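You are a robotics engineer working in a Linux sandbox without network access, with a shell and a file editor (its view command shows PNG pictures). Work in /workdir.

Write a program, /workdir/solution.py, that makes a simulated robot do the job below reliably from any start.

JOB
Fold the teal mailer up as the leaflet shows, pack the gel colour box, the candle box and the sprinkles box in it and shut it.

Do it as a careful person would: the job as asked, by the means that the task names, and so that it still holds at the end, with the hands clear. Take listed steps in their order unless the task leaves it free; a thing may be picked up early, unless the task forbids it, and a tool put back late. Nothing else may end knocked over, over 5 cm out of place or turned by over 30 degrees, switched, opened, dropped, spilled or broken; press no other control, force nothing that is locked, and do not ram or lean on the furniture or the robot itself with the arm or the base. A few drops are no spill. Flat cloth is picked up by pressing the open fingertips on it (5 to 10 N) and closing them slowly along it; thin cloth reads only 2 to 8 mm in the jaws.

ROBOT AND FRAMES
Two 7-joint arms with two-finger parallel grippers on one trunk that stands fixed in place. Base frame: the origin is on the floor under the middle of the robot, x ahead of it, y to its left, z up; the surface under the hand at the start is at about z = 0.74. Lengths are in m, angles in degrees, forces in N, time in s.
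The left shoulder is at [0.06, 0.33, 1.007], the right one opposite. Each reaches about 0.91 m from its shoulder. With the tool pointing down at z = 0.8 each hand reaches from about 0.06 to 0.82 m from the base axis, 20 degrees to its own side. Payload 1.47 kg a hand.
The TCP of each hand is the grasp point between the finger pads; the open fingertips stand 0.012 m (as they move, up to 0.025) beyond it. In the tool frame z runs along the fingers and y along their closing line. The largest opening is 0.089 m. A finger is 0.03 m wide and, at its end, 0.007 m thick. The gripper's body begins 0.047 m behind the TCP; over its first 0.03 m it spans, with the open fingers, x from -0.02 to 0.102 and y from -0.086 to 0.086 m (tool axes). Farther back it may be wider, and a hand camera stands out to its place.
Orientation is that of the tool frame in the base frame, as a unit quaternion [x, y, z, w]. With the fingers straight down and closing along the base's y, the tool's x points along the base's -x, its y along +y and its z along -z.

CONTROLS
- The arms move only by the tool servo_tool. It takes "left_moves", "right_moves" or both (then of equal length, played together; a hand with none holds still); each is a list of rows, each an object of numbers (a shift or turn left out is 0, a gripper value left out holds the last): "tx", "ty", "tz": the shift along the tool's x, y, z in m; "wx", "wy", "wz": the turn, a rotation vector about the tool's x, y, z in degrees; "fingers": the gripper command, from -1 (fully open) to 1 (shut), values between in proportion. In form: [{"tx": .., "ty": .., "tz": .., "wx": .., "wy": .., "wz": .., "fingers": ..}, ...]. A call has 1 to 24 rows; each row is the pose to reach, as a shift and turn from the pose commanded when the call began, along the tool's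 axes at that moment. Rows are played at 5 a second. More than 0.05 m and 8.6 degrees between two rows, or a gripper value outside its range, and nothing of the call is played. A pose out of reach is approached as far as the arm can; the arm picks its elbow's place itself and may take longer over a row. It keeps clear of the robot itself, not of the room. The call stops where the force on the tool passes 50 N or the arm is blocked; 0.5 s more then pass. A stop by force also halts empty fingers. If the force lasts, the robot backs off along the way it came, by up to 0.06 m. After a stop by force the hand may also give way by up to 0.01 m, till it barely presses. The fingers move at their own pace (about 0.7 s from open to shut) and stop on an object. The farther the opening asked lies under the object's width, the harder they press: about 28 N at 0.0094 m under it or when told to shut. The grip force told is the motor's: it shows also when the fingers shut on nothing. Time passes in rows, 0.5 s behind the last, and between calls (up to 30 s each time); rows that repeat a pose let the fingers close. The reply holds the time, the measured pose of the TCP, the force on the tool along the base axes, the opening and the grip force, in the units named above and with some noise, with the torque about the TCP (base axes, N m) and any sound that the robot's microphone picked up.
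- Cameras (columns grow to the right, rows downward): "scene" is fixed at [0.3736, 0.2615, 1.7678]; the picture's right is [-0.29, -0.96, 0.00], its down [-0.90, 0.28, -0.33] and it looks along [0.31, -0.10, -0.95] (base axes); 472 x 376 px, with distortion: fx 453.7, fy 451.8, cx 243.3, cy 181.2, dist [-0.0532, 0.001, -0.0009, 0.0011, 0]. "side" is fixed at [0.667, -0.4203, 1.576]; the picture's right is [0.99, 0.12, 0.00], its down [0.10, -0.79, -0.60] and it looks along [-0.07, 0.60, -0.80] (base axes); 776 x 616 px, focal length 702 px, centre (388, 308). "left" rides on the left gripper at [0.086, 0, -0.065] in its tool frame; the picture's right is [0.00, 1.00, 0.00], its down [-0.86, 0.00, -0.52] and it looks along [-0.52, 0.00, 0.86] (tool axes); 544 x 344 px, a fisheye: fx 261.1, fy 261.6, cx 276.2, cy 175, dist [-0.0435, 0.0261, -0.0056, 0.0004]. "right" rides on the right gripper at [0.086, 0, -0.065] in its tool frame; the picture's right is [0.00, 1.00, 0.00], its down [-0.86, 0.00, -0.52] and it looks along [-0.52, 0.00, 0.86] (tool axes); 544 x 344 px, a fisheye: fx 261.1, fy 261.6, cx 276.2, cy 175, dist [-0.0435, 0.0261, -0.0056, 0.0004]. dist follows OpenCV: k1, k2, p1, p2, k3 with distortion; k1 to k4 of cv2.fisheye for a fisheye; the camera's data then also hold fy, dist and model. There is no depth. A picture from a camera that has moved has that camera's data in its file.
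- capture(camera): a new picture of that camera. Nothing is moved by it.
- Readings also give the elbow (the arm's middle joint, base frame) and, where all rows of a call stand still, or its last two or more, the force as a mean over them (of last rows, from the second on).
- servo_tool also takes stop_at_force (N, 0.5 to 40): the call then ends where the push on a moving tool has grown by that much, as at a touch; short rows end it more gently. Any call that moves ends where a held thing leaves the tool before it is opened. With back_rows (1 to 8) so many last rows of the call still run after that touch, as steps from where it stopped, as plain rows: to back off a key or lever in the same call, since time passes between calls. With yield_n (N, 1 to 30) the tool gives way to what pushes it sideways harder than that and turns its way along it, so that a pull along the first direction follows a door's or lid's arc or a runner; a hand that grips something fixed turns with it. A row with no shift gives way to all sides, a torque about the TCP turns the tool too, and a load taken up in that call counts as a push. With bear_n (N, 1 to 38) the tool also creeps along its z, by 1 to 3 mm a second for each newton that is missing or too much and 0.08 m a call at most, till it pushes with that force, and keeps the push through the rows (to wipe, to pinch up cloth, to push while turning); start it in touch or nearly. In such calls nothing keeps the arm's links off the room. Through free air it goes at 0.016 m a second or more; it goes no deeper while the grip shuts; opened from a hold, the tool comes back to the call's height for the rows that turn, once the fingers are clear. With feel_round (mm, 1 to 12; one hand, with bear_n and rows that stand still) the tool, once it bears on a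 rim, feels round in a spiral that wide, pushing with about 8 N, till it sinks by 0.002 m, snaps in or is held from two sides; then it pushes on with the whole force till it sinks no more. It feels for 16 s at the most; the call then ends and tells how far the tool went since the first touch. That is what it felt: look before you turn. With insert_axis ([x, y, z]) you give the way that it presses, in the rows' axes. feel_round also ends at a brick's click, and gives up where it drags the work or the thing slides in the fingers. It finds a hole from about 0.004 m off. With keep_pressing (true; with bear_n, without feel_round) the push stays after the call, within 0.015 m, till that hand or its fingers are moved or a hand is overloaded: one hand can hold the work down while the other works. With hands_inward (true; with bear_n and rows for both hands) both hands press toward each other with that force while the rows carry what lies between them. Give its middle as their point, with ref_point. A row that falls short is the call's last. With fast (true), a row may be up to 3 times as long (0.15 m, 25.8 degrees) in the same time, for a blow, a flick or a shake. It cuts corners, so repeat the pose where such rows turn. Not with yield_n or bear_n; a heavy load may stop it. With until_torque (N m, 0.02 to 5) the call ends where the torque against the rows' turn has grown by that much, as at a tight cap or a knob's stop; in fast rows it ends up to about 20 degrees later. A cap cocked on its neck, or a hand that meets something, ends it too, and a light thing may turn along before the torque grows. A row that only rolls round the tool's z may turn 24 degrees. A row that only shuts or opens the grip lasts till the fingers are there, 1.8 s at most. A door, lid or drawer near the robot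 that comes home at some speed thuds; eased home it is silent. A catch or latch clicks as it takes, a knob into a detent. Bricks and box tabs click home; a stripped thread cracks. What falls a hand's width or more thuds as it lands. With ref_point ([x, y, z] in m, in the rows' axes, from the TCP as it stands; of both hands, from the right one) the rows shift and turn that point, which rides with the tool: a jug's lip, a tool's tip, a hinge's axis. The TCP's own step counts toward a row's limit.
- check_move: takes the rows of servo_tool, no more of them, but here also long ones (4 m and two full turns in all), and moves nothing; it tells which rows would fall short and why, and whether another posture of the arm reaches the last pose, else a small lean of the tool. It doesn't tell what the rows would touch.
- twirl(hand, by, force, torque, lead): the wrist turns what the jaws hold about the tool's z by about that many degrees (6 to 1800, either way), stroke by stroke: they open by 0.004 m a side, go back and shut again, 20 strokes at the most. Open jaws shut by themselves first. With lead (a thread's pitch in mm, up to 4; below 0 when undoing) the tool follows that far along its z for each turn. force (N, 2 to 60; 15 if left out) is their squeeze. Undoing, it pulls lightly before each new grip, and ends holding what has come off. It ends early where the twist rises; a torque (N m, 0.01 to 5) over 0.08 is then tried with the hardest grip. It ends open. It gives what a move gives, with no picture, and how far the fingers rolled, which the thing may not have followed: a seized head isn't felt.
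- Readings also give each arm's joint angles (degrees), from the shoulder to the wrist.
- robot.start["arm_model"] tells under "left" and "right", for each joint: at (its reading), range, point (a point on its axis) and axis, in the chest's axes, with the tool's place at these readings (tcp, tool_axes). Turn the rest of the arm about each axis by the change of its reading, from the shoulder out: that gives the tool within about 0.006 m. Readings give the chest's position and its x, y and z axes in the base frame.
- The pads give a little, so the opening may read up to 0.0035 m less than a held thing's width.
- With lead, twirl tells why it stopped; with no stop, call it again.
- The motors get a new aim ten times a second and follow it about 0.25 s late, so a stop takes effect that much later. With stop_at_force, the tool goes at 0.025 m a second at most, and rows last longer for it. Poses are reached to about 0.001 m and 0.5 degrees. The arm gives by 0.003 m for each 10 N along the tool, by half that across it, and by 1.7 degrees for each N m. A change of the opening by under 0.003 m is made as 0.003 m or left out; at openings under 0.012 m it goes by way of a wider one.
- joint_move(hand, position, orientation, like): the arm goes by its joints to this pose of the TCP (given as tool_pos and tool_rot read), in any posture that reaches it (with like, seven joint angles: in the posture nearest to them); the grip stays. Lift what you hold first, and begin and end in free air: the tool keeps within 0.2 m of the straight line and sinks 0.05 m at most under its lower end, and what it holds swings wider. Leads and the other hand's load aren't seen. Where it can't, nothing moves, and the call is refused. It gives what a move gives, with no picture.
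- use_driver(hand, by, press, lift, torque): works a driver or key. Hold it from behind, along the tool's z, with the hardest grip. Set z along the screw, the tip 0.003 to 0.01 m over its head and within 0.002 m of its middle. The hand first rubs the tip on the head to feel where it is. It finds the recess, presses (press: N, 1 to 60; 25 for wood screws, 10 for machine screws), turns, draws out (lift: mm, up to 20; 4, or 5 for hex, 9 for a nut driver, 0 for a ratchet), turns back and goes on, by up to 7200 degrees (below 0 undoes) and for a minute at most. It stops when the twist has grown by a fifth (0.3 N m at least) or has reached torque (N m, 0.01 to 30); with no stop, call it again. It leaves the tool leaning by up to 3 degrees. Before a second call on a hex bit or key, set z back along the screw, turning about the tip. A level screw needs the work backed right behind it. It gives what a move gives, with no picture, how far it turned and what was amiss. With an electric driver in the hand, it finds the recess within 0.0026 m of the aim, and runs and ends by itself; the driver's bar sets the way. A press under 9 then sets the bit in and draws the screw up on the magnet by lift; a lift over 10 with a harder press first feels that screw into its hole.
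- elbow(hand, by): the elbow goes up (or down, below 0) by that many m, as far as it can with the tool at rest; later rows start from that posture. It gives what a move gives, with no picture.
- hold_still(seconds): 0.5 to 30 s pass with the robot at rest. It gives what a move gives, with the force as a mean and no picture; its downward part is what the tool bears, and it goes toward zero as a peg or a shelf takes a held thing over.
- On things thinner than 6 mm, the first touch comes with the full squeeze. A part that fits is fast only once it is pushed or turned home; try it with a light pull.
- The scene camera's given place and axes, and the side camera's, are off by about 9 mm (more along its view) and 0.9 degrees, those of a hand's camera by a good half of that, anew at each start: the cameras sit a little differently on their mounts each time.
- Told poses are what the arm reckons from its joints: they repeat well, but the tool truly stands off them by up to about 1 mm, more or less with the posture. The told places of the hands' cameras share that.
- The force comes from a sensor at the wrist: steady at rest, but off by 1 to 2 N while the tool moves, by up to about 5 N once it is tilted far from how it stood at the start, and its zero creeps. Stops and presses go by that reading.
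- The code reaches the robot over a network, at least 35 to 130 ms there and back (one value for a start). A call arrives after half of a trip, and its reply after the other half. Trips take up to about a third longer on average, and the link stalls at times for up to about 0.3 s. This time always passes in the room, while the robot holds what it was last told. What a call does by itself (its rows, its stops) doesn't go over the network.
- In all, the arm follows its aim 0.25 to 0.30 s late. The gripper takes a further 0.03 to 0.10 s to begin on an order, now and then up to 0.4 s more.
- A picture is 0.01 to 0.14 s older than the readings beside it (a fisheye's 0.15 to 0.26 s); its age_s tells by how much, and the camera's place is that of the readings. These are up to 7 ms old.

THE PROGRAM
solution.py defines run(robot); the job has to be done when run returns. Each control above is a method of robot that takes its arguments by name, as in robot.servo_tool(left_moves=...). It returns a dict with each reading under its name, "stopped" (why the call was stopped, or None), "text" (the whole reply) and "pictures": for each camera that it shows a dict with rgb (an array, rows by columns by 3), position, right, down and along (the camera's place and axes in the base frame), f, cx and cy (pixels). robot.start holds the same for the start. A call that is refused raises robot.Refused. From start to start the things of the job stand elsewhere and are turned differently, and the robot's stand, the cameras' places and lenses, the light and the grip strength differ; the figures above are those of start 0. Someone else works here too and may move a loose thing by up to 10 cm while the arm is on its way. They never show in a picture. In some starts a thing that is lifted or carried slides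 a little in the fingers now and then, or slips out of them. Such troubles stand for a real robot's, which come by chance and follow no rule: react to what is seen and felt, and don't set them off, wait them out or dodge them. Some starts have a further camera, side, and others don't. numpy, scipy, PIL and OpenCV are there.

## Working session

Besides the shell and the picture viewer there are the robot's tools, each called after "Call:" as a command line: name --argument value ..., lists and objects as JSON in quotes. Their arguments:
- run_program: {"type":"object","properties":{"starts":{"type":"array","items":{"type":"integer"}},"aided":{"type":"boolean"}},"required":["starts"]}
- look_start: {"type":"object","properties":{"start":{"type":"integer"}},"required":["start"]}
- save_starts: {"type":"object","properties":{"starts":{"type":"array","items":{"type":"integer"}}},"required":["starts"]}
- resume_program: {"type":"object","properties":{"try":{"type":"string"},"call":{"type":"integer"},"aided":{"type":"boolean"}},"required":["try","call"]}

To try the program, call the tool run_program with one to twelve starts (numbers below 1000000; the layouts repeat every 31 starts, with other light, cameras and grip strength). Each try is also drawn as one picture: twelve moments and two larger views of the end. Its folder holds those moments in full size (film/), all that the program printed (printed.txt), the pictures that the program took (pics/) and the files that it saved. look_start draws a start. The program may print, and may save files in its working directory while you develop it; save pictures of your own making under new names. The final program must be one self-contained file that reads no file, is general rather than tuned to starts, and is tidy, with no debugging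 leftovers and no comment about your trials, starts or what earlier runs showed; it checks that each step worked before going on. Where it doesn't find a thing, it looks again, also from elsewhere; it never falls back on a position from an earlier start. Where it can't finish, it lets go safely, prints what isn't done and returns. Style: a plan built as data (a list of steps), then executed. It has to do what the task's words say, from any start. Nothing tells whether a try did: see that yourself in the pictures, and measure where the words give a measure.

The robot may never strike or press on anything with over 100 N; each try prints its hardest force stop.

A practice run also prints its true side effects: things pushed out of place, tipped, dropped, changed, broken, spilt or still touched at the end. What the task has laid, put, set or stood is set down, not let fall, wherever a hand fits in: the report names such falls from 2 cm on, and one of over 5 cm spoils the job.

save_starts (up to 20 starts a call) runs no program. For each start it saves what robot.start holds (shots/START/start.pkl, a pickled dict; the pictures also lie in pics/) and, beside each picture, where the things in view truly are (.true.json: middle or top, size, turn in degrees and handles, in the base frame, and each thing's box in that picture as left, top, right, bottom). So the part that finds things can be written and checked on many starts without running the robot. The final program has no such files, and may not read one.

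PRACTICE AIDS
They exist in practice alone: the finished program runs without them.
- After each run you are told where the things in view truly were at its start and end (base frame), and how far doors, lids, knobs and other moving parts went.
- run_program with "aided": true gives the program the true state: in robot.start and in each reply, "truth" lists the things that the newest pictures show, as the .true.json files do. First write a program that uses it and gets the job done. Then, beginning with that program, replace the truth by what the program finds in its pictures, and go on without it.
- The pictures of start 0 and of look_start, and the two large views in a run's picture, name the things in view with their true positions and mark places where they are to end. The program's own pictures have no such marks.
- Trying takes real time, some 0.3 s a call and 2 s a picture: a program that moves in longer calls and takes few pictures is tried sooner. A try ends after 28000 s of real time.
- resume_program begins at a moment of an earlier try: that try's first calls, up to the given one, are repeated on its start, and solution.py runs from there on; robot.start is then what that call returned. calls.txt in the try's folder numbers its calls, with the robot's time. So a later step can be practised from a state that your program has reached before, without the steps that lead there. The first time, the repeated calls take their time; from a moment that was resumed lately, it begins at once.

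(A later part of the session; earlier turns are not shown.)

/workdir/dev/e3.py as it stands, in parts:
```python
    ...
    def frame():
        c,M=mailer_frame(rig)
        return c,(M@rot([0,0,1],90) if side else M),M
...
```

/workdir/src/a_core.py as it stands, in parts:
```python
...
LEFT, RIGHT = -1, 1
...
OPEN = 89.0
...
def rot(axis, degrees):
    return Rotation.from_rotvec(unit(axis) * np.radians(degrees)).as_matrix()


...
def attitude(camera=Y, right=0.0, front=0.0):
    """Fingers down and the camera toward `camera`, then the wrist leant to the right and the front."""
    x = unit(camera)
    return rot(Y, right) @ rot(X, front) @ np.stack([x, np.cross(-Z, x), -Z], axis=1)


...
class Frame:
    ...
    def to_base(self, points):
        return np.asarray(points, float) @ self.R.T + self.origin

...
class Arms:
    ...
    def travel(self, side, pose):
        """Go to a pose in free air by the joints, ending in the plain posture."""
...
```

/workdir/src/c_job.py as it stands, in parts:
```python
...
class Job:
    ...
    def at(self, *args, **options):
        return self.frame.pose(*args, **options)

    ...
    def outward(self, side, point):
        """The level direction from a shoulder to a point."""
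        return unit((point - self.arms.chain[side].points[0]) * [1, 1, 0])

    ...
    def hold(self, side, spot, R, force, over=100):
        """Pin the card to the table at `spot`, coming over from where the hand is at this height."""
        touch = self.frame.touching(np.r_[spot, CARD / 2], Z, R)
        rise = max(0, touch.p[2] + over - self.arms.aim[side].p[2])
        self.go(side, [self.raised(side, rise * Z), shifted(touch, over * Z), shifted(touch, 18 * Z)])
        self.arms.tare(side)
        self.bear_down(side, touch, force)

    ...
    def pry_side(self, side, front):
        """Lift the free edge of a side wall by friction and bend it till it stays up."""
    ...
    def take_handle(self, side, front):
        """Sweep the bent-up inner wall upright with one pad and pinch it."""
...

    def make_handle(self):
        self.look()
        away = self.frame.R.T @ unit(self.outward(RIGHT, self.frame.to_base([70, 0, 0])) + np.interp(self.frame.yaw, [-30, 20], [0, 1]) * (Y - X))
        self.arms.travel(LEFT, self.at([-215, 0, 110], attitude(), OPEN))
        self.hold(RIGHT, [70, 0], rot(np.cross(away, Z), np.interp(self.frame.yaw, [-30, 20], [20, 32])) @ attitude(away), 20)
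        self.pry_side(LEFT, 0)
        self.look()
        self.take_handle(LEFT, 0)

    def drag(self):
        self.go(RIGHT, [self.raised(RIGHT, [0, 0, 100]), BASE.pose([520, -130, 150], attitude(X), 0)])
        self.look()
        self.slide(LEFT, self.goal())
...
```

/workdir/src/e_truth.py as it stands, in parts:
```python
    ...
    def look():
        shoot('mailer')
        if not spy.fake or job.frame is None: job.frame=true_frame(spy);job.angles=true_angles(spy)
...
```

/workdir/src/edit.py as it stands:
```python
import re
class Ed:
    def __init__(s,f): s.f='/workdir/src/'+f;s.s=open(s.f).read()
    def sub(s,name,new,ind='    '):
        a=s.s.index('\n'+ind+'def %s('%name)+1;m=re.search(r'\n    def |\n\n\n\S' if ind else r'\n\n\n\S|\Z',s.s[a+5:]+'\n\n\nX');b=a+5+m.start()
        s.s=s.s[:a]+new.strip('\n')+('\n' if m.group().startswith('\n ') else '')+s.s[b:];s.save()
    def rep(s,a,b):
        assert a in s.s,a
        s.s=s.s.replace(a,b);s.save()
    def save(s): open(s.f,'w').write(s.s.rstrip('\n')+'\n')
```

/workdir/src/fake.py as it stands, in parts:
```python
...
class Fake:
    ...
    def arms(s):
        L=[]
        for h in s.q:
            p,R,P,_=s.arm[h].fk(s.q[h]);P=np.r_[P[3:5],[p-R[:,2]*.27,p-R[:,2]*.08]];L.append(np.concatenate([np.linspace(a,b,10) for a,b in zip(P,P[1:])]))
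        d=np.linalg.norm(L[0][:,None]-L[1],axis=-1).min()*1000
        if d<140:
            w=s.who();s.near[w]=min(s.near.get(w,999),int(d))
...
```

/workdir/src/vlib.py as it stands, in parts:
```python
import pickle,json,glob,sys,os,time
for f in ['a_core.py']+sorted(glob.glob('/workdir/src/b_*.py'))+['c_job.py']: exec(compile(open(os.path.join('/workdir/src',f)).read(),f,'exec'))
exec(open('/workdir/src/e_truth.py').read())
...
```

```bash
cd /workdir/src; cat > /tmp/p.py <<'E'
from edit import Ed
e=Ed('c_job.py')
e.sub('make_handle','''
    def make_handle(self):
        self.look()
        away = self.outward(RIGHT, self.frame.to_base([70, 0, 0]))
        aside = rot(X, np.interp(self.frame.yaw, [-20, 20], [0, 22]))
        R = aside @ rot(np.cross(away, Z), np.interp(self.frame.yaw, [-20, 20], [20, 8])) @ attitude(away)
        self.arms.travel(LEFT, self.at([-215, 0, 110], attitude(), OPEN))
        self.hold(RIGHT, [70, 0], self.frame.R.T @ R, 20)
        self.pry_side(LEFT, 0)
        self.look()
        self.take_handle(LEFT, 0)
''')
E
PYTHONPATH=. python3 /tmp/p.py; ./mk 0,5; python3 fake.py 19 1 8 12 2>&1 | cut -c1-200; ./mk 0,None; python3 fake.py 0 7 9 1 19 3 11 24 | cut -c1-180
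```

```text
19 time 73 calls 35 ('l', [6, -9, -7, 125, -8, 13, -55], [50, 20, 4, 156, 1, 45, 168]) ('r', [-11, 9, 6, 62, -1, 26, -36], [17, 70, 30, 114, 68, 66, 24])
  near {'make_handle1': 98, 'drag2': 122}
1 time 70 calls 34 ('l', [-2, -19, -19, 139, -5, 13, -72], [25, 7, 2, 161, 9, 43, 112]) ('r', [-9, 9, 14, 59, -15, 36, -34], [27, 76, 51, 114, 65, 56, 25])
8 time 70 calls 34 ('l', [8, -23, -10, 136, -5, 12, -55], [33, 9, 1, 165, 1, 44, 92]) ('r', [-20, 9, 13, 63, -20, 28, -35], [26, 72, 40, 115, 67, 62, 25])
12 time 71 calls 34 ('l', [0, -25, -12, 135, 0, 12, -66], [24, 9, 0, 166, 6, 44, 89]) ('r', [-14, 9, 14, 53, -20, 32, -31], [28, 78, 47, 114, 64, 56, 25])
0 time 505 calls 224 ('l', [-47, -35, -104, 89, -9, -17, -123], [104, 38, 36, 173, 86, 98, 169]) ('r', [-5, -17, -61, 53, -39, -27, -151], [98, 79, 50, 157, 173, 71, 129])
 call 94 pull_walls_up ('l', 0, [-22, 7, 17, 152, -5, 14, 180])
 call 98 pull_walls_up ('l', 0, [-22, 14, 17, 141, -8, 18, 176])
7 time 500 calls 223 ('l', [-111, -39, -109, 95, -13, -15, -120], [105, 34, 130, 172, 93, 94, 180]) ('r', [-7, -19, -80, 65, -44, -29, -157], [110, 72, 43, 164, 166, 67, 125])
 call 94 pull_walls_up ('l', 0, [-22, 7, 16, 150, -5, 15, 178])
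 call 98 pull_walls_up ('l', 0, [-22, 10, 16, 146, -6, 16, 177])
9 time 503 calls 224 ('l', [-118, -43, -109, 93, -15, -15, -123], [105, 35, 134, 170, 91, 95, 178]) ('r', [-11, -18, -76, 61, -43, -29, -156], [107, 75, 50, 162, 168, 66, 124])
 call 93 pull_walls_up ('l', 0, [-24, 8, 16, 150, -4, 15, 175])
1 time 496 calls 220 ('l', [-46, -38, -108, 92, -8, -16, -122], [105, 36, 40, 172, 89, 96, 175]) ('r', [-9, -18, -70, 59, -42, -28, -158], [103, 76, 51, 160, 170, 67, 126])
 call 98 pull_walls_up ('l', 0, [-3, 22, 12, 128, -10, 23, -176])
 call 99 pull_walls_up ('l', 0, [-3, 22, 12, 128, -10, 23, -176])
 call 121 hold_right_wall ('l', 0, [-6, 9, 16, 129, -4, 34, -181])
 call 122 hold_right_wall ('l', 0, [-17, 12, 7, 103, -2, 65, -202])
19 time 508 calls 224 ('l', [-42, -17, -109, 96, -66, -14, -202], [105, 34, 40, 159, 96, 93, 168]) ('r', [-35, -19, -37, 62, -47, -73, -158], [63, 70, 61, 165, 165, 67, 123])
  near {'make_handle1': 98, 'drag2': 122, 'hold_right_wall17': 139}
 call 98 pull_walls_up ('l', 0, [-5, 22, 12, 129, -9, 22, -178])
 call 99 pull_walls_up ('l', 0, [-5, 22, 12, 129, -9, 22, -178])
 call 121 hold_right_wall ('l', 0, [-9, 8, 17, 130, -3, 34, -183])
 call 122 hold_right_wall ('l', 0, [-19, 12, 8, 102, -2, 66, -204])
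3 time 514 calls 224 ('l', [-42, -26, -109, 96, -83, -14, -203], [106, 34, 41, 167, 101, 93, 102]) ('r', [-30, -19, -46, 65, -45, -73, -158], [84, 63, 58, 165, 165, 67, 124])
  near {'roll_side16': 138, 'hold_right_wall17': 136}
 call 93 pull_walls_up ('l', 0, [-17, -5, 15, 145, 3, 32, 175])
 call 94 pull_walls_up ('l', 0, [-17, 11, 13, 145, -7, 16, 183])
 call 98 pull_walls_up ('l', 0, [-18, 16, 15, 137, -8, 19, 177])
11 time 501 calls 222 ('l', [-46, -25, -109, 95, -93, -14, -115], [105, 34, 46, 166, 94, 93, 183]) ('r', [-10, -19, -82, 50, -45, -30, -157], [112, 80, 46, 165, 165, 67, 123])
 call 93 pull_walls_up ('l', 0, [-17, -5, 15, 145, 3, 32, 175])
 call 94 pull_walls_up ('l', 0, [-17, 12, 13, 144, -7, 16, 183])
 call 98 pull_walls_up ('l', 0, [-18, 16, 15, 137, -8, 19, 177])
24 time 505 calls 224 ('l', [-46, -25, -109, 95, -92, -14, -115], [105, 34, 46, 166, 94, 93, 183]) ('r', [-10, -19, -82, 49, -45, -30, -158], [112, 80, 45, 165, 165, 67, 123])
```

```bash
cd /workdir/src; sed -i 's/\[-20, 20\], \[0, 22\]/[-20, 20], [0, 34]/; s/\[-20, 20\], \[20, 8\]/[-20, 20], [20, 0]/' c_job.py; ./mk 0,5; python3 fake.py 19 1 2>&1 | cut -c1-200; ./mk 0,None
```

```text
19 time 73 calls 35 ('l', [6, -9, -7, 125, -8, 13, -55], [50, 20, 4, 156, 1, 45, 168]) ('r', [-5, 8, 0, 62, 0, 34, -38], [22, 69, 23, 114, 70, 68, 23])
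  near {'make_handle1': 109}
1 time 70 calls 34 ('l', [-2, -19, -19, 139, -5, 13, -72], [25, 7, 2, 161, 9, 43, 112]) ('r', [-8, 9, 13, 58, -11, 36, -35], [25, 76, 49, 114, 66, 56, 25])
```

Call:
run_program --starts '[0,7,9,1,19,3,11,24]' --aided true

```text
start 0: the program ran to its end; ended at 561 s after 357 calls; force stops 0; side effects: none; picture: runs/046_start0/film.png
truly, at the start (base frame, m): teal mailer middle [0.576, 0.279, 0.741], turned -99.0 degrees; gel colour box middle [0.674, -0.097, 0.757], turned -100.0 degrees; teal mailer inside top [0.58, 0.278, 0.743], turned -99.0 degrees; candle box middle [0.494, -0.058, 0.757], turned -99.0 degrees; sprinkles box middle [0.584, -0.077, 0.758], turned -106.0 degrees; teal mailer right front ear middle [0.458, 0.16, 0.741], turned to -0.0 degrees (shut 90.0, open 0.0); teal mailer front wall middle [0.477, 0.293, 0.741], turned to 0.0 degrees (shut 90.0, open 0.0); teal mailer right outer wall middle [0.555, 0.138, 0.741], turned to 0.0 degrees (shut 90.0, open 0.0); teal mailer right wall top middle [0.549, 0.101, 0.741], turned to 0.0 degrees (shut 90.0, open 0.0); teal mailer right inner wall middle [0.544, 0.064, 0.741], turned to 0.0 degrees (shut 90.0, open 0.0); teal mailer left front ear middle [0.498, 0.427, 0.741], turned to -0.0 degrees (shut 90.0, open 0.0); black slate board middle [0.584, -0.077, 0.744], turned -102.0 degrees; teal mailer right back ear middle [0.654, 0.13, 0.741], turned to 0.0 degrees (shut 90.0, open 0.0); teal mailer back wall middle [0.675, 0.264, 0.741], turned to -0.0 degrees (shut 90.0, open 0.0); teal mailer left outer wall middle [0.597, 0.42, 0.741], turned to 0.0 degrees (shut 90.0, open 0.0); teal mailer left wall top middle [0.602, 0.456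, 0.741], turned to 0.0 degrees (shut 90.0, open 0.0)
truly, at the end (base frame, m): teal mailer middle [0.484, 0.2, 0.741], turned -90.0 degrees; gel colour box middle [0.487, 0.264, 0.752], turned 0.0 degrees; teal mailer inside top [0.488, 0.2, 0.743], turned -90.0 degrees; candle box middle [0.487, 0.136, 0.752], turned 0.0 degrees; sprinkles box middle [0.488, 0.2, 0.753], turned -1.0 degrees; teal mailer right front ear middle [0.384, 0.066, 0.745], turned to 0.6 degrees (shut 90.0, open 0.0); teal mailer right lid wing middle [0.48, 0.103, 0.825], turned to 89.3 degrees (shut 90.0, open 0.0); teal mailer right wall top middle [0.484, 0.095, 0.81], turned to 77.3 degrees (shut 90.0, open 0.0); teal mailer right outer wall middle [0.484, 0.092, 0.776], turned to 89.7 degrees (shut 90.0, open 0.0); teal mailer right inner wall middle [0.484, 0.099, 0.777], turned to 102.0 degrees (shut 90.0, open 0.0); teal mailer tuck flap middle [0.421, 0.2, 0.859], turned to 81.7 degrees (shut 90.0, open 0.0); teal mailer right back ear middle [0.519, 0.095, 0.774], turned to 89.6 degrees (shut 90.0, open 0.0); teal mailer front wall middle [0.384, 0.2, 0.745], turned to 6.1 degrees (shut 90.0, open 0.0); teal mailer lid middle [0.495, 0.2, 0.846], turned to 54.8 degrees (shut 90.0, open 0.0); teal mailer left lid wing middle [0.48, 0.298, 0.825], turned to 88.4 degrees (shut 90.0, open 0.0); teal mailer left wall top middle [0.484, 0.306, 0.81], turned to 80.4 degrees (shut 90.0, open 0.0)
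truly, parts that move: teal mailer right front ear turns from 90 (shut) to 0 (open) degrees: -0 at the start, -0.3 to 2.3 on the way, 0.6 at the end; teal mailer front wall turns from 90 (shut) to 0 (open) degrees: 0 at the start, -0.1 to 27 on the way, 6.1 at the end; teal mailer right outer wall turns from 90 (shut) to 0 (open) degrees: 0 at the start, -0.5 to 90.5 on the way, 89.7 at the end; teal mailer right wall top turns from 90 (shut) to 0 (open) degrees: 0 at the start, 0 to 80.6 on the way, 77.3 at the end; teal mailer right inner wall turns from 90 (shut) to 0 (open) degrees: 0 at the start, 0 to 128.8 on the way, 102 at the end; teal mailer left front ear turns from 90 (shut) to 0 (open) degrees: -0 at the start, -0.3 to 4.1 on the way, 0.1 at the end; teal mailer right back ear turns from 90 (shut) to 0 (open) degrees: 0 at the start, 0 to 156.6 on the way, 89.6 at the end; teal mailer back wall turns from 90 (shut) to 0 (open) degrees: -0 at the start, -1.7 to 131.7 on the way, 91.1 at the end

start 7: the program ran to its end; ended at 84 s after 70 calls; force stops 0; side effects: prize box is still touched; prize box right dust is still touched; picture: runs/046_start7/film.png
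truly, at the start (base frame, m): teal mailer middle [0.449, 0.255, 0.741], turned -73.0 degrees; gel colour box middle [0.557, -0.107, 0.757], turned -76.0 degrees; teal mailer inside top [0.453, 0.256, 0.743], turned -73.0 degrees; candle box middle [0.377, -0.145, 0.757], turned -75.0 degrees; sprinkles box middle [0.467, -0.126, 0.758], turned -82.0 degrees; black slate board middle [0.467, -0.126, 0.744], turned -78.0 degrees; teal mailer right inner wall middle [0.512, 0.048, 0.741], turned to 0.0 degrees (shut 90.0, open 0.0); teal mailer front wall middle [0.353, 0.225, 0.741], turned to 0.0 degrees (shut 90.0, open 0.0); teal mailer right wall top middle [0.501, 0.083, 0.741], turned to 0.0 degrees (shut 90.0, open 0.0); teal mailer right front ear middle [0.393, 0.097, 0.741], turned to -0.0 degrees (shut 90.0, open 0.0); teal mailer right outer wall middle [0.491, 0.119, 0.741], turned to 0.0 degrees (shut 90.0, open 0.0); teal mailer back wall middle [0.545, 0.284, 0.741], turned to -0.0 degrees (shut 90.0, open 0.0); teal mailer left front ear middle [0.314, 0.355, 0.741], turned to -0.0 degrees (shut 90.0, open 0.0); teal mailer left outer wall middle [0.407, 0.391, 0.741], turned to 0.0 degrees (shut 90.0, open 0.0); teal mailer right back ear middle [0.583, 0.155, 0.741], turned to 0.0 degrees (shut 90.0, open 0.0); teal mailer left wall top middle [0.396, 0.427, 0.741], turned to 0.0 degrees (shut 90.0, open 0.0)
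truly, at the end (base frame, m): teal mailer middle [0.442, 0.258, 0.741], turned -89.0 degrees; gel colour box middle [0.557, -0.107, 0.757], turned -76.0 degrees; teal mailer inside top [0.446, 0.258, 0.743], turned -89.0 degrees; candle box middle [0.377, -0.145, 0.757], turned -75.0 degrees; sprinkles box middle [0.467, -0.126, 0.758], turned -82.0 degrees; teal mailer right lid wing middle [0.635, 0.139, 0.789], turned to 11.3 degrees (shut 90.0, open 0.0); teal mailer front wall middle [0.346, 0.256, 0.758], turned to 29.8 degrees (shut 90.0, open 0.0); teal mailer right front ear middle [0.349, 0.121, 0.758], turned to 0.1 degrees (shut 90.0, open 0.0); teal mailer right outer wall middle [0.444, 0.115, 0.742], turned to 0.7 degrees (shut 90.0, open 0.0); teal mailer right wall top middle [0.445, 0.078, 0.742], turned to 0.0 degrees (shut 90.0, open 0.0); teal mailer right back ear middle [0.542, 0.125, 0.749], turned to 0.0 degrees (shut 90.0, open 0.0); teal mailer back wall middle [0.541, 0.26, 0.75], turned to 14.1 degrees (shut 90.0, open 0.0); teal mailer lid middle [0.634, 0.262, 0.784], turned to 9.0 degrees (shut 90.0, open 0.0); teal mailer tuck flap middle [0.721, 0.263, 0.821], turned to -0.0 degrees (shut 90.0, open 0.0); teal mailer right inner wall middle [0.446, 0.041, 0.743], turned to 0.0 degrees (shut 90.0, open 0.0); teal mailer left front ear middle [0.345, 0.391, 0.758], turned to 1.1 degrees (shut 90.0, open 0.0)
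truly, parts that move: teal mailer right inner wall turns from 90 (shut) to 0 (open) degrees: 0 at the start, 0 to 0 on the way, 0 at the end; teal mailer front wall turns from 90 (shut) to 0 (open) degrees: 0 at the start, 0 to 67.9 on the way, 29.8 at the end; teal mailer right wall top turns from 90 (shut) to 0 (open) degrees: 0 at the start, 0 to 0 on the way, 0 at the end; teal mailer right front ear turns from 90 (shut) to 0 (open) degrees: -0 at the start, -0 to 0.1 on the way, 0.1 at the end; teal mailer right outer wall turns from 90 (shut) to 0 (open) degrees: 0 at the start, -0.3 to 1 on the way, 0.7 at the end; teal mailer back wall turns from 90 (shut) to 0 (open) degrees: -0 at the start, -1.6 to 14.2 on the way, 14.1 at the end; teal mailer left front ear turns from 90 (shut) to 0 (open) degrees: -0 at the start, -0 to 3.6 on the way, 1.1 at the end; teal mailer left outer wall turns from 90 (shut) to 0 (open) degrees: 0 at the start, 0 to 9.3 on the way, 0.9 at the end

start 9: the program ran to its end; ended at 84 s after 72 calls; force stops 1, the hardest at 50 N; side effects: prize box is still touched; prize box right dust is still touched; picture: runs/046_start9/film.png
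truly, at the start (base frame, m): teal mailer middle [0.578, 0.257, 0.741], turned -79.0 degrees; gel colour box middle [0.604, -0.089, 0.757], turned -87.0 degrees; teal mailer inside top [0.582, 0.258, 0.743], turned -79.0 degrees; candle box middle [0.42, -0.091, 0.757], turned -86.0 degrees; sprinkles box middle [0.512, -0.09, 0.758], turned -93.0 degrees; teal mailer left front ear middle [0.455, 0.371, 0.741], turned to -0.0 degrees (shut 90.0, open 0.0); teal mailer front wall middle [0.479, 0.238, 0.741], turned to 0.0 degrees (shut 90.0, open 0.0); black slate board middle [0.512, -0.09, 0.744], turned -89.0 degrees; teal mailer left outer wall middle [0.551, 0.397, 0.741], turned to 0.0 degrees (shut 90.0, open 0.0); teal mailer left wall top middle [0.544, 0.434, 0.741], turned to 0.0 degrees (shut 90.0, open 0.0); teal mailer left inner wall middle [0.537, 0.47, 0.741], turned to 0.0 degrees (shut 90.0, open 0.0); teal mailer right front ear middle [0.506, 0.106, 0.741], turned to -0.0 degrees (shut 90.0, open 0.0); teal mailer left back ear middle [0.65, 0.409, 0.741], turned to 0.0 degrees (shut 90.0, open 0.0); teal mailer back wall middle [0.677, 0.276, 0.741], turned to -0.0 degrees (shut 90.0, open 0.0); teal mailer right outer wall middle [0.605, 0.117, 0.741], turned to 0.0 degrees (shut 90.0, open 0.0); teal mailer right inner wall middle [0.619, 0.045, 0.741], turned to 0.0 degrees (shut 90.0, open 0.0)
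truly, at the end (base frame, m): teal mailer middle [0.444, 0.273, 0.744], turned -87.0 degrees; gel colour box middle [0.604, -0.089, 0.757], turned -87.0 degrees; teal mailer inside top [0.448, 0.273, 0.746], turned -87.0 degrees; candle box middle [0.42, -0.091, 0.757], turned -86.0 degrees; sprinkles box middle [0.512, -0.09, 0.758], turned -93.0 degrees; teal mailer right lid wing middle [0.631, 0.162, 0.817], turned to 9.9 degrees (shut 90.0, open 0.0); teal mailer front wall middle [0.344, 0.267, 0.743], turned to 5.1 degrees (shut 90.0, open 0.0); teal mailer right outer wall middle [0.453, 0.131, 0.744], turned to 0.4 degrees (shut 90.0, open 0.0); teal mailer right front ear middle [0.353, 0.132, 0.744], turned to 1.0 degrees (shut 90.0, open 0.0); teal mailer right back ear middle [0.548, 0.144, 0.761], turned to 0.0 degrees (shut 90.0, open 0.0); teal mailer right wall top middle [0.455, 0.093, 0.744], turned to -0.0 degrees (shut 90.0, open 0.0); teal mailer back wall middle [0.541, 0.279, 0.762], turned to 24.7 degrees (shut 90.0, open 0.0); teal mailer lid middle [0.625, 0.284, 0.813], turned to 6.4 degrees (shut 90.0, open 0.0); teal mailer tuck flap middle [0.705, 0.289, 0.865], turned to 0.0 degrees (shut 90.0, open 0.0); teal mailer right inner wall middle [0.457, 0.057, 0.745], turned to 0.0 degrees (shut 90.0, open 0.0); teal mailer left front ear middle [0.337, 0.402, 0.744], turned to 0.8 degrees (shut 90.0, open 0.0)
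truly, parts that move: teal mailer left front ear turns from 90 (shut) to 0 (open) degrees: -0 at the start, -0 to 4 on the way, 0.8 at the end; teal mailer front wall turns from 90 (shut) to 0 (open) degrees: 0 at the start, 0 to 18.5 on the way, 5.1 at the end; teal mailer left outer wall turns from 90 (shut) to 0 (open) degrees: 0 at the start, 0 to 9.7 on the way, 0.6 at the end; teal mailer left wall top turns from 90 (shut) to 0 (open) degrees: 0 at the start, 0 to 20.4 on the way, 7.1 at the end; teal mailer left inner wall turns from 90 (shut) to 0 (open) degrees: 0 at the start, 0 to 68.6 on the way, 37.6 at the end; teal mailer right front ear turns from 90 (shut) to 0 (open) degrees: -0 at the start, -0 to 1.8 on the way, 1 at the end; teal mailer left back ear turns from 90 (shut) to 0 (open) degrees: 0 at the start, 0 to 0.1 on the way, 0.1 at the end; teal mailer back wall turns from 90 (shut) to 0 (open) degrees: -0 at the start, -1.6 to 24.7 on the way, 24.7 at the end

start 1: the program ran to its end; ended at 57 s after 49 calls; force stops 0; side effects: none; picture: runs/046_start1/film.png
truly, at the start (base frame, m): teal mailer middle [0.585, 0.175, 0.741], turned -6.0 degrees; gel colour box middle [0.556, -0.24, 0.757], turned 171.0 degrees; teal mailer inside top [0.586, 0.179, 0.743], turned -6.0 degrees; candle box middle [0.591, -0.06, 0.757], turned 172.0 degrees; sprinkles box middle [0.574, -0.15, 0.758], turned 165.0 degrees; teal mailer left wall top middle [0.406, 0.194, 0.741], turned to 0.0 degrees (shut 90.0, open 0.0); teal mailer left outer wall middle [0.443, 0.191, 0.741], turned to -0.0 degrees (shut 90.0, open 0.0); teal mailer left inner wall middle [0.37, 0.198, 0.741], turned to -0.0 degrees (shut 90.0, open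 0.0); teal mailer left back ear middle [0.462, 0.288, 0.741], turned to 0.0 degrees (shut 90.0, open 0.0); teal mailer left front ear middle [0.44, 0.091, 0.741], turned to -0.0 degrees (shut 90.0, open 0.0); black slate board middle [0.574, -0.15, 0.744], turned 169.0 degrees; teal mailer left lid wing middle [0.485, 0.388, 0.741], turned to 0.0 degrees (shut 90.0, open 0.0); teal mailer back wall middle [0.596, 0.275, 0.741], turned to -0.0 degrees (shut 90.0, open 0.0); teal mailer front wall middle [0.574, 0.076, 0.741], turned to 0.0 degrees (shut 90.0, open 0.0); teal mailer lid middle [0.606, 0.374, 0.741], turned to 0.0 degrees (shut 90.0, open 0.0)
truly, at the end (base frame, m): teal mailer middle [0.587, 0.176, 0.742], turned -6.0 degrees; gel colour box middle [0.556, -0.24, 0.757], turned 171.0 degrees; teal mailer inside top [0.587, 0.18, 0.743], turned -6.0 degrees; candle box middle [0.591, -0.06, 0.757], turned 172.0 degrees; sprinkles box middle [0.574, -0.15, 0.758], turned 165.0 degrees; teal mailer left lid wing middle [0.487, 0.388, 0.742], turned to -0.0 degrees (shut 90.0, open 0.0); teal mailer front wall middle [0.576, 0.076, 0.742], turned to 0.0 degrees (shut 90.0, open 0.0); teal mailer tuck flap middle [0.619, 0.469, 0.742], turned to -0.0 degrees (shut 90.0, open 0.0); teal mailer left back ear middle [0.463, 0.289, 0.742], turned to 0.0 degrees (shut 90.0, open 0.0); teal mailer lid middle [0.609, 0.374, 0.742], turned to 0.0 degrees (shut 90.0, open 0.0); teal mailer right front ear middle [0.71, 0.062, 0.742], turned to 0.0 degrees (shut 90.0, open 0.0); teal mailer right outer wall middle [0.728, 0.16, 0.742], turned to 0.0 degrees (shut 90.0, open 0.0); teal mailer back wall middle [0.598, 0.276, 0.741], turned to -0.0 degrees (shut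 90.0, open 0.0); teal mailer left front ear middle [0.442, 0.092, 0.742], turned to 0.0 degrees (shut 90.0, open 0.0); black slate board middle [0.574, -0.15, 0.744], turned 169.0 degrees; teal mailer right wall top middle [0.766, 0.156, 0.742], turned to -0.0 degrees (shut 90.0, open 0.0)
truly, parts that move: teal mailer left wall top turns from 90 (shut) to 0 (open) degrees: 0 at the start, 0 to 4.1 on the way, 0.6 at the end; teal mailer left outer wall turns from 90 (shut) to 0 (open) degrees: -0 at the start, -0 to 3.2 on the way, 0 at the end; teal mailer left inner wall turns from 90 (shut) to 0 (open) degrees: -0 at the start, -0.1 to 3.8 on the way, 0.8 at the end; teal mailer left back ear turns from 90 (shut) to 0 (open) degrees: 0 at the start, 0 to 0 on the way, 0 at the end; teal mailer left front ear turns from 90 (shut) to 0 (open) degrees: -0 at the start, -0 to -0 on the way, 0 at the end; teal mailer left lid wing turns from 90 (shut) to 0 (open) degrees: 0 at the start, 0 to 0 on the way, -0 at the end; teal mailer back wall turns from 90 (shut) to 0 (open) degrees: -0 at the start, -0 to -0 on the way, -0 at the end; teal mailer front wall turns from 90 (shut) to 0 (open) degrees: 0 at the start, 0 to 0 on the way, 0 at the end

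start 19: the program ran to its end; ended at 316 s after 180 calls; force stops 0; side effects: prize box is still touched; prize box left front ear is still touched; prize box left back ear is still touched; prize box right side is still touched; prize box right roll is still touched; prize box right inner is still touched; picture: runs/046_start19/film.png
truly, at the start (base frame, m): teal mailer middle [0.575, 0.068, 0.741], turned 22.0 degrees; gel colour box middle [0.417, -0.253, 0.757], turned 79.0 degrees; teal mailer inside top [0.573, 0.072, 0.743], turned 22.0 degrees; candle box middle [0.597, -0.293, 0.757], turned 80.0 degrees; sprinkles box middle [0.507, -0.273, 0.758], turned 73.0 degrees; teal mailer left back ear middle [0.412, 0.111, 0.741], turned to 0.0 degrees (shut 90.0, open 0.0); teal mailer left outer wall middle [0.442, 0.016, 0.741], turned to 0.0 degrees (shut 90.0, open 0.0); teal mailer left wall top middle [0.407, 0.002, 0.741], turned to 0.0 degrees (shut 90.0, open 0.0); teal mailer back wall middle [0.537, 0.162, 0.741], turned to -0.0 degrees (shut 90.0, open 0.0); black slate board middle [0.507, -0.273, 0.744], turned 77.0 degrees; teal mailer left inner wall middle [0.373, -0.012, 0.741], turned to 0.0 degrees (shut 90.0, open 0.0); teal mailer left lid wing middle [0.387, 0.209, 0.741], turned to 0.0 degrees (shut 90.0, open 0.0); teal mailer left front ear middle [0.486, -0.074, 0.741], turned to -0.0 degrees (shut 90.0, open 0.0); teal mailer lid middle [0.501, 0.253, 0.741], turned to 0.0 degrees (shut 90.0, open 0.0); teal mailer front wall middle [0.611, -0.025, 0.741], turned to 0.0 degrees (shut 90.0, open 0.0); teal mailer right back ear middle [0.663, 0.21, 0.741], turned to 0.0 degrees (shut 90.0, open 0.0)
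truly, at the end (base frame, m): teal mailer middle [0.534, 0.154, 0.741], turned -103.0 degrees; gel colour box middle [0.417, -0.253, 0.757], turned 79.0 degrees; teal mailer inside top [0.538, 0.153, 0.743], turned -103.0 degrees; candle box middle [0.597, -0.293, 0.757], turned 80.0 degrees; sprinkles box middle [0.507, -0.273, 0.758], turned 73.0 degrees; teal mailer right outer wall middle [0.509, 0.049, 0.776], turned to 89.7 degrees (shut 90.0, open 0.0); teal mailer right inner wall middle [0.51, 0.055, 0.777], turned to 100.0 degrees (shut 90.0, open 0.0); teal mailer right front ear middle [0.473, 0.061, 0.775], turned to 89.6 degrees (shut 90.0, open 0.0); teal mailer right wall top middle [0.509, 0.052, 0.81], turned to 80.3 degrees (shut 90.0, open 0.0); teal mailer left front ear middle [0.522, 0.265, 0.775], turned to 89.8 degrees (shut 90.0, open 0.0); teal mailer left back ear middle [0.594, 0.248, 0.775], turned to 89.7 degrees (shut 90.0, open 0.0); teal mailer left outer wall middle [0.567, 0.293, 0.742], turned to 0.0 degrees (shut 90.0, open 0.0); teal mailer right back ear middle [0.545, 0.043, 0.775], turned to 89.6 degrees (shut 90.0, open 0.0); teal mailer left wall top middle [0.576, 0.329, 0.742], turned to 3.9 degrees (shut 90.0, open 0.0); teal mailer left inner wall middle [0.584, 0.363, 0.754], turned to 16.3 degrees (shut 90.0, open 0.0); teal mailer front wall middle [0.468, 0.17, 0.775], turned to 88.6 degrees (shut 90.0, open 0.0)
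truly, parts that move: teal mailer left back ear turns from 90 (shut) to 0 (open) degrees: 0 at the start, 0 to 155.6 on the way, 89.7 at the end; teal mailer left outer wall turns from 90 (shut) to 0 (open) degrees: 0 at the start, 0 to 10.6 on the way, 0 at the end; teal mailer left wall top turns from 90 (shut) to 0 (open) degrees: 0 at the start, -0.1 to 19.4 on the way, 3.9 at the end; teal mailer back wall turns from 90 (shut) to 0 (open) degrees: -0 at the start, -1.6 to 131.9 on the way, 88.9 at the end; teal mailer left inner wall turns from 90 (shut) to 0 (open) degrees: 0 at the start, 0 to 66.2 on the way, 16.3 at the end; teal mailer left lid wing turns from 90 (shut) to 0 (open) degrees: 0 at the start, 0 to 0 on the way, 0 at the end; teal mailer left front ear turns from 90 (shut) to 0 (open) degrees: -0 at the start, -0.2 to 155.6 on the way, 89.8 at the end; teal mailer lid turns from 90 (shut) to 0 (open) degrees: 0 at the start, -9.9 to 9.1 on the way, -1.3 at the end

start 3: the program ran to its end; ended at 594 s after 353 calls; force stops 0; side effects: none; picture: runs/046_start3/film.png
truly, at the start (base frame, m): teal mailer middle [0.445, 0.16, 0.741], turned -67.0 degrees; gel colour box middle [0.504, -0.36, 0.757], turned -161.0 degrees; teal mailer inside top [0.449, 0.161, 0.743], turned -67.0 degrees; candle box middle [0.451, -0.184, 0.757], turned -160.0 degrees; sprinkles box middle [0.477, -0.272, 0.758], turned -167.0 degrees; teal mailer front wall middle [0.353, 0.12, 0.741], turned to 0.0 degrees (shut 90.0, open 0.0); black slate board middle [0.477, -0.272, 0.744], turned -163.0 degrees; teal mailer back wall middle [0.537, 0.2, 0.741], turned to -0.0 degrees (shut 90.0, open 0.0); teal mailer right outer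 wall middle [0.502, 0.029, 0.741], turned to 0.0 degrees (shut 90.0, open 0.0); teal mailer right front ear middle [0.408, -0.004, 0.741], turned to -0.0 degrees (shut 90.0, open 0.0); teal mailer right wall top middle [0.516, -0.005, 0.741], turned to 0.0 degrees (shut 90.0, open 0.0); teal mailer right back ear middle [0.59, 0.075, 0.741], turned to 0.0 degrees (shut 90.0, open 0.0); teal mailer left outer wall middle [0.389, 0.29, 0.741], turned to 0.0 degrees (shut 90.0, open 0.0); teal mailer left front ear middle [0.3, 0.244, 0.741], turned to -0.0 degrees (shut 90.0, open 0.0); teal mailer left back ear middle [0.483, 0.323, 0.741], turned to 0.0 degrees (shut 90.0, open 0.0); teal mailer right inner wall middle [0.531, -0.039, 0.741], turned to 0.0 degrees (shut 90.0, open 0.0)
truly, at the end (base frame, m): teal mailer middle [0.481, 0.123, 0.741], turned -77.0 degrees; gel colour box middle [0.472, 0.188, 0.752], turned 12.0 degrees; teal mailer inside top [0.485, 0.124, 0.743], turned -77.0 degrees; candle box middle [0.499, 0.063, 0.752], turned 13.0 degrees; sprinkles box middle [0.485, 0.124, 0.753], turned 13.0 degrees; teal mailer right front ear middle [0.469, 0.013, 0.774], turned to 89.6 degrees (shut 90.0, open 0.0); teal mailer right lid wing middle [0.5, 0.028, 0.83], turned to 89.3 degrees (shut 90.0, open 0.0); teal mailer right wall top middle [0.504, 0.021, 0.81], turned to 76.2 degrees (shut 90.0, open 0.0); teal mailer tuck flap middle [0.417, 0.109, 0.879], turned to 57.2 degrees (shut 90.0, open 0.0); teal mailer right outer wall middle [0.505, 0.017, 0.776], turned to 89.8 degrees (shut 90.0, open 0.0); teal mailer right inner wall middle [0.503, 0.024, 0.778], turned to 103.0 degrees (shut 90.0, open 0.0); teal mailer front wall middle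 [0.417, 0.109, 0.775], turned to 91.1 degrees (shut 90.0, open 0.0); teal mailer right back ear middle [0.539, 0.029, 0.774], turned to 89.6 degrees (shut 90.0, open 0.0); teal mailer lid middle [0.495, 0.126, 0.849], turned to 50.9 degrees (shut 90.0, open 0.0); teal mailer left lid wing middle [0.457, 0.218, 0.83], turned to 88.3 degrees (shut 90.0, open 0.0); teal mailer left wall top middle [0.458, 0.226, 0.81], turned to 80.7 degrees (shut 90.0, open 0.0)
truly, parts that move: teal mailer front wall turns from 90 (shut) to 0 (open) degrees: 0 at the start, 0 to 134.2 on the way, 91.1 at the end; teal mailer back wall turns from 90 (shut) to 0 (open) degrees: -0 at the start, -1.6 to 132.5 on the way, 91.1 at the end; teal mailer right outer wall turns from 90 (shut) to 0 (open) degrees: 0 at the start, -0.3 to 90.5 on the way, 89.8 at the end; teal mailer right front ear turns from 90 (shut) to 0 (open) degrees: -0 at the start, -0.4 to 159.7 on the way, 89.6 at the end; teal mailer right wall top turns from 90 (shut) to 0 (open) degrees: 0 at the start, 0 to 80.5 on the way, 76.2 at the end; teal mailer right back ear turns from 90 (shut) to 0 (open) degrees: 0 at the start, -0.1 to 156.3 on the way, 89.6 at the end; teal mailer left outer wall turns from 90 (shut) to 0 (open) degrees: 0 at the start, -0.4 to 90.4 on the way, 89.7 at the end; teal mailer left front ear turns from 90 (shut) to 0 (open) degrees: -0 at the start, -0.3 to 156.5 on the way, 89.6 at the end

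start 11: the program ran to its end; ended at 586 s after 357 calls; force stops 0; side effects: none; picture: runs/046_start11/film.png
truly, at the start (base frame, m): teal mailer middle [0.522, 0.248, 0.741], turned -61.0 degrees; gel colour box middle [0.476, -0.267, 0.757], turned -175.0 degrees; teal mailer inside top [0.525, 0.25, 0.743], turned -61.0 degrees; candle box middle [0.466, -0.083, 0.757], turned -174.0 degrees; sprinkles box middle [0.471, -0.175, 0.758], turned 179.0 degrees; teal mailer front wall middle [0.434, 0.2, 0.741], turned to 0.0 degrees (shut 90.0, open 0.0); black slate board middle [0.471, -0.175, 0.744], turned -177.0 degrees; teal mailer left front ear middle [0.37, 0.318, 0.741], turned to -0.0 degrees (shut 90.0, open 0.0); teal mailer right front ear middle [0.5, 0.082, 0.741], turned to -0.0 degrees (shut 90.0, open 0.0); teal mailer left outer wall middle [0.453, 0.373, 0.741], turned to 0.0 degrees (shut 90.0, open 0.0); teal mailer right outer wall middle [0.591, 0.124, 0.741], turned to 0.0 degrees (shut 90.0, open 0.0); teal mailer left wall top middle [0.435, 0.406, 0.741], turned to 0.0 degrees (shut 90.0, open 0.0); teal mailer back wall middle [0.61, 0.297, 0.741], turned to -0.0 degrees (shut 90.0, open 0.0); teal mailer right wall top middle [0.609, 0.091, 0.741], turned to 0.0 degrees (shut 90.0, open 0.0); teal mailer left inner wall middle [0.417, 0.438, 0.741], turned to 0.0 degrees (shut 90.0, open 0.0); teal mailer right inner wall middle [0.627, 0.059, 0.741], turned to 0.0 degrees (shut 90.0, open 0.0)
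truly, at the end (base frame, m): teal mailer middle [0.482, 0.133, 0.741], turned -81.0 degrees; gel colour box middle [0.479, 0.198, 0.752], turned 9.0 degrees; teal mailer inside top [0.486, 0.134, 0.743], turned -81.0 degrees; candle box middle [0.495, 0.071, 0.752], turned -172.0 degrees; sprinkles box middle [0.486, 0.134, 0.753], turned -171.0 degrees; teal mailer right front ear middle [0.462, 0.024, 0.774], turned to 89.6 degrees (shut 90.0, open 0.0); teal mailer right lid wing middle [0.494, 0.037, 0.831], turned to 90.3 degrees (shut 90.0, open 0.0); teal mailer right wall top middle [0.498, 0.029, 0.81], turned to 76.9 degrees (shut 90.0, open 0.0); teal mailer right outer wall middle [0.498, 0.026, 0.776], turned to 89.7 degrees (shut 90.0, open 0.0); teal mailer right inner wall middle [0.497, 0.033, 0.778], turned to 102.3 degrees (shut 90.0, open 0.0); teal mailer tuck flap middle [0.42, 0.124, 0.877], turned to 65.7 degrees (shut 90.0, open 0.0); black slate board middle [0.471, -0.175, 0.744], turned -177.0 degrees; teal mailer front wall middle [0.417, 0.123, 0.775], turned to 91.0 degrees (shut 90.0, open 0.0); teal mailer right back ear middle [0.533, 0.035, 0.774], turned to 89.6 degrees (shut 90.0, open 0.0); teal mailer left lid wing middle [0.465, 0.23, 0.831], turned to 88.3 degrees (shut 90.0, open 0.0); teal mailer lid middle [0.497, 0.135, 0.85], turned to 50.0 degrees (shut 90.0, open 0.0)
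truly, parts that move: teal mailer front wall turns from 90 (shut) to 0 (open) degrees: 0 at the start, 0 to 132.7 on the way, 91 at the end; teal mailer left front ear turns from 90 (shut) to 0 (open) degrees: -0 at the start, -0 to 157.2 on the way, 89.6 at the end; teal mailer right front ear turns from 90 (shut) to 0 (open) degrees: -0 at the start, -0 to 157.9 on the way, 89.6 at the end; teal mailer left outer wall turns from 90 (shut) to 0 (open) degrees: 0 at the start, 0 to 90.4 on the way, 89.7 at the end; teal mailer right outer wall turns from 90 (shut) to 0 (open) degrees: 0 at the start, -0.3 to 90.5 on the way, 89.7 at the end; teal mailer left wall top turns from 90 (shut) to 0 (open) degrees: 0 at the start, -2.9 to 82.9 on the way, 80.9 at the end; teal mailer back wall turns from 90 (shut) to 0 (open) degrees: -0 at the start, -1.6 to 132.9 on the way, 91.1 at the end; teal mailer right wall top turns from 90 (shut) to 0 (open) degrees: 0 at the start, 0 to 80.5 on the way, 76.9 at the end

start 24: the program ran to its end; ended at 87 s after 73 calls; force stops 1, the hardest at 50 N; side effects: prize box is still touched; prize box lid is still touched; prize box right dust is still touched; picture: runs/046_start24/film.png
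truly, at the start (base frame, m): teal mailer middle [0.544, 0.224, 0.741], turned -63.0 degrees; gel colour box middle [0.64, -0.171, 0.757], turned -105.0 degrees; teal mailer inside top [0.548, 0.226, 0.743], turned -63.0 degrees; candle box middle [0.464, -0.117, 0.757], turned -104.0 degrees; sprinkles box middle [0.552, -0.144, 0.758], turned -111.0 degrees; teal mailer front wall middle [0.454, 0.179, 0.741], turned to 0.0 degrees (shut 90.0, open 0.0); black slate board middle [0.552, -0.144, 0.744], turned -107.0 degrees; teal mailer left front ear middle [0.395, 0.3, 0.741], turned to -0.0 degrees (shut 90.0, open 0.0); teal mailer right front ear middle [0.516, 0.059, 0.741], turned to -0.0 degrees (shut 90.0, open 0.0); teal mailer left outer wall middle [0.48, 0.351, 0.741], turned to 0.0 degrees (shut 90.0, open 0.0); teal mailer right outer wall middle [0.608, 0.097, 0.741], turned to 0.0 degrees (shut 90.0, open 0.0); teal mailer left wall top middle [0.463, 0.385, 0.741], turned to 0.0 degrees (shut 90.0, open 0.0); teal mailer back wall middle [0.634, 0.269, 0.741], turned to -0.0 degrees (shut 90.0, open 0.0); teal mailer right wall top middle [0.625, 0.063, 0.741], turned to 0.0 degrees (shut 90.0, open 0.0); teal mailer left inner wall middle [0.447, 0.417, 0.741], turned to 0.0 degrees (shut 90.0, open 0.0); teal mailer left back ear middle [0.572, 0.389, 0.741], turned to 0.0 degrees (shut 90.0, open 0.0)
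truly, at the end (base frame, m): teal mailer middle [0.476, 0.253, 0.741], turned -89.0 degrees; gel colour box middle [0.64, -0.171, 0.757], turned -105.0 degrees; teal mailer inside top [0.48, 0.253, 0.743], turned -89.0 degrees; candle box middle [0.464, -0.117, 0.757], turned -104.0 degrees; sprinkles box middle [0.552, -0.144, 0.758], turned -111.0 degrees; teal mailer right lid wing middle [0.482, 0.131, 0.86], turned to 1.4 degrees (shut 90.0, open 0.0); teal mailer right back ear middle [0.53, 0.119, 0.771], turned to 0.0 degrees (shut 90.0, open 0.0); teal mailer front wall middle [0.381, 0.251, 0.758], turned to 30.1 degrees (shut 90.0, open 0.0); teal mailer right front ear middle [0.384, 0.117, 0.758], turned to 0.0 degrees (shut 90.0, open 0.0); teal mailer back wall middle [0.527, 0.254, 0.772], turned to 117.0 degrees (shut 90.0, open 0.0); teal mailer right outer wall middle [0.479, 0.111, 0.742], turned to 0.3 degrees (shut 90.0, open 0.0); teal mailer lid middle [0.481, 0.253, 0.859], turned to 1.8 degrees (shut 90.0, open 0.0); teal mailer right wall top middle [0.48, 0.073, 0.742], turned to 0.0 degrees (shut 90.0, open 0.0); teal mailer right inner wall middle [0.48, 0.037, 0.742], turned to 0.0 degrees (shut 90.0, open 0.0); teal mailer tuck flap middle [0.435, 0.252, 0.943], turned to -1.1 degrees (shut 90.0, open 0.0); teal mailer left front ear middle [0.38, 0.386, 0.758], turned to 1.1 degrees (shut 90.0, open 0.0)
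truly, parts that move: teal mailer front wall turns from 90 (shut) to 0 (open) degrees: 0 at the start, 0 to 68.1 on the way, 30.1 at the end; teal mailer left front ear turns from 90 (shut) to 0 (open) degrees: -0 at the start, -0 to 3.6 on the way, 1.1 at the end; teal mailer right front ear turns from 90 (shut) to 0 (open) degrees: -0 at the start, -0 to -0 on the way, 0 at the end; teal mailer left outer wall turns from 90 (shut) to 0 (open) degrees: 0 at the start, 0 to 9.6 on the way, 0.8 at the end; teal mailer right outer wall turns from 90 (shut) to 0 (open) degrees: 0 at the start, -0.4 to 0.8 on the way, 0.3 at the end; teal mailer left wall top turns from 90 (shut) to 0 (open) degrees: 0 at the start, 0 to 20.2 on the way, 7.2 at the end; teal mailer back wall turns from 90 (shut) to 0 (open) degrees: -0 at the start, -1.6 to 121.3 on the way, 117 at the end; teal mailer right wall top turns from 90 (shut) to 0 (open) degrees: 0 at the start, 0 to 0 on the way, 0 at the end
```

```bash
cd /workdir/src; for s in 0 7 9 1 19 3 11 24; do echo "--- $s"; grep -n 'FAILED\|Trace' -A3 ../runs/046_start$s/log.txt | cut -c1-300; done; ./lg 046_start0 1 75
```

```text
--- 0
--- 7
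51:FAILED the hand did not come to bear on the mailer
--- 9
50:FAILED stopped in row 3 (left hand): the force on the tool passed its limit at 50 N (the readings are from after the stop); the commanded pose is now the measured one
--- 1
35:FAILED a pose is out of reach
--- 19
145:FAILED the tabs did not click
--- 3
--- 11
--- 24
51:FAILED stopped in row 7 (left hand): the force on the tool passed its limit at 50 N (the readings are from after the stop); the commanded pose is now the measured one
#1 t2 J survey:3 m576,279,741/-99/0 gel=674,-96,756/-100/0 can=494,-58,756/-99/0 spr=584,-76,758/-106/0 bla=584,-76,744/-102/0 L 0,0,1 R 0,0,0
#2 t4 J survey:3 L 0,0,0 R 0,0,0
#6 t8 J survey:3 L 0,-1,0 R 0,0,0
#7 t13 J survey:3 L -1,0,0 R 0,0,0
#11 t16 J survey:3 L 0,0,0 R 0,0,0
#12 t18 J survey:3 L 0,0,0 R 0,0,0
#19 t22 J make_handle:5 L 0,0,0 R 0,0,0
#20 t28 hold:4 L 0,0,0 R 0,0,0
#21 t29 hold:4 L -1,0,0 R 0,0,0
#22 t31 bear_down:2 L 0,0,0 R 0,0,6
#23 t32 bear_down:7 L 0,0,0 R -3,2,11
#24 t33 bear_down:7 L -1,0,0 R 0,0,16
#25 t34 pry_side:8 L 0,0,0 R 1,0,17
#26 t36 pry_side:11 L 0,-1,2 R 0,0,16
#27 t37 pry_side:11 L 0,-1,4 R 0,0,16
#28 t38 pry_side:15 L -5,1,2 R 1,0,17
#29 t39 pry_side:15 L -8,1,2 R 1,0,17
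#30 t41 pry_side:18 m575,278,741/-98/0 liw=23 lwt=21 L -6,-1,3 R 1,0,17
#31 t42 pry_side:19 liw=58 L -3,-1,4 R 1,0,17
#32 t44 pry_side:20 liw=24 lwt=5 L -1,0,0 R 3,-1,17
#36 t47 take_handle:6 liw=56 low=8 lwt=18 L -1,-1,0 R 2,-1,18
#37 t48 take_handle:7 liw=62 lwt=21 L -6,0,2 R 3,-1,18
width 2.7 25.3
#38 t52 drag:1 m574,273,742/-99/0 liw=63 low=7 lwt=19 L 0,0,0 R 0,0,0
#42 t54 slide:2 m461,299,742/-89/0 liw=64 lwt=18 L -1,0,0 R 0,0,0
#46 t59 lift_tail:2 m454,299,776/-89/18 liw=63 low=8 L 0,0,1 R -1,4,3
#47 t61 lift_tail:4 bw=-2 L 0,0,0 R -1,4,3
#48 t62 lift_tail:5 m459,299,766/-90/9 bw=3 liw=64 low=11 rlw=5 L -2,-1,0 R 0,5,3
#49 t64 lift_tail:6 m457,302,763/-89/9 bw=2 lfe=4 liw=35 lwt=8 rlw=3 low=0 L 0,0,0 R -1,4,3
#53 t68 hold:4 m456,302,763/-89/9 L 0,0,0 R -1,4,3
#54 t70 bear_down:2 m457,302,760/-89/11 fw=3 rlw=4 lfe=0 L -1,-4,26 R -1,4,3
#58 t74 kink_front:4 m412,303,822/-88/64 bw=11 fw=27 l=6 rfe=2 rlw=5 L -2,-12,34 R 0,4,2
#59 t76 kink_front:5 m449,303,780/-88/27 bw=4 fw=14 l=3 L -2,-8,32 R 3,4,3
#60 t78 kink_front:6 m441,304,783/-89/25 bw=2 fw=10 lfe=4 l=2 rlw=3 rfe=0 L 0,0,0 R 0,4,3
#61 t79 kink_front:7 m444,307,756/-88/11 rlw=2 lfe=0 L -1,0,0 R 0,4,3
#65 t81 hold:4 m443,308,756/-88/11 L 0,0,0 R 0,4,3
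#66 t84 bear_down:2 m445,308,742/-88/0 bw=15 l=9 rlw=12 L 0,0,23 R 0,4,1
#70 t87 raise_back:5 m443,310,741/-86/0 bw=95 l=8 rlw=5 L -1,-1,23 R 1,4,2
#71 t88 raise_back:6 bw=121 l=6 rlw=3 tf=-2 L -1,-1,23 R 1,4,2
#72 t90 raise_back:7 m443,311,741/-86/0 bw=114 rlw=0 l=0 tf=0 L -4,0,22 R 0,4,2
#73 t92 raise_back:8 bw=132 l=-9 L -3,0,21 R 0,10,3
#74 t122 W raise_back:9 L -2,-2,22 R 2,7,5
#75 t124 raise_back:10 bw=101 rlw=2 l=0 L -2,-1,23 R 1,2,2
```

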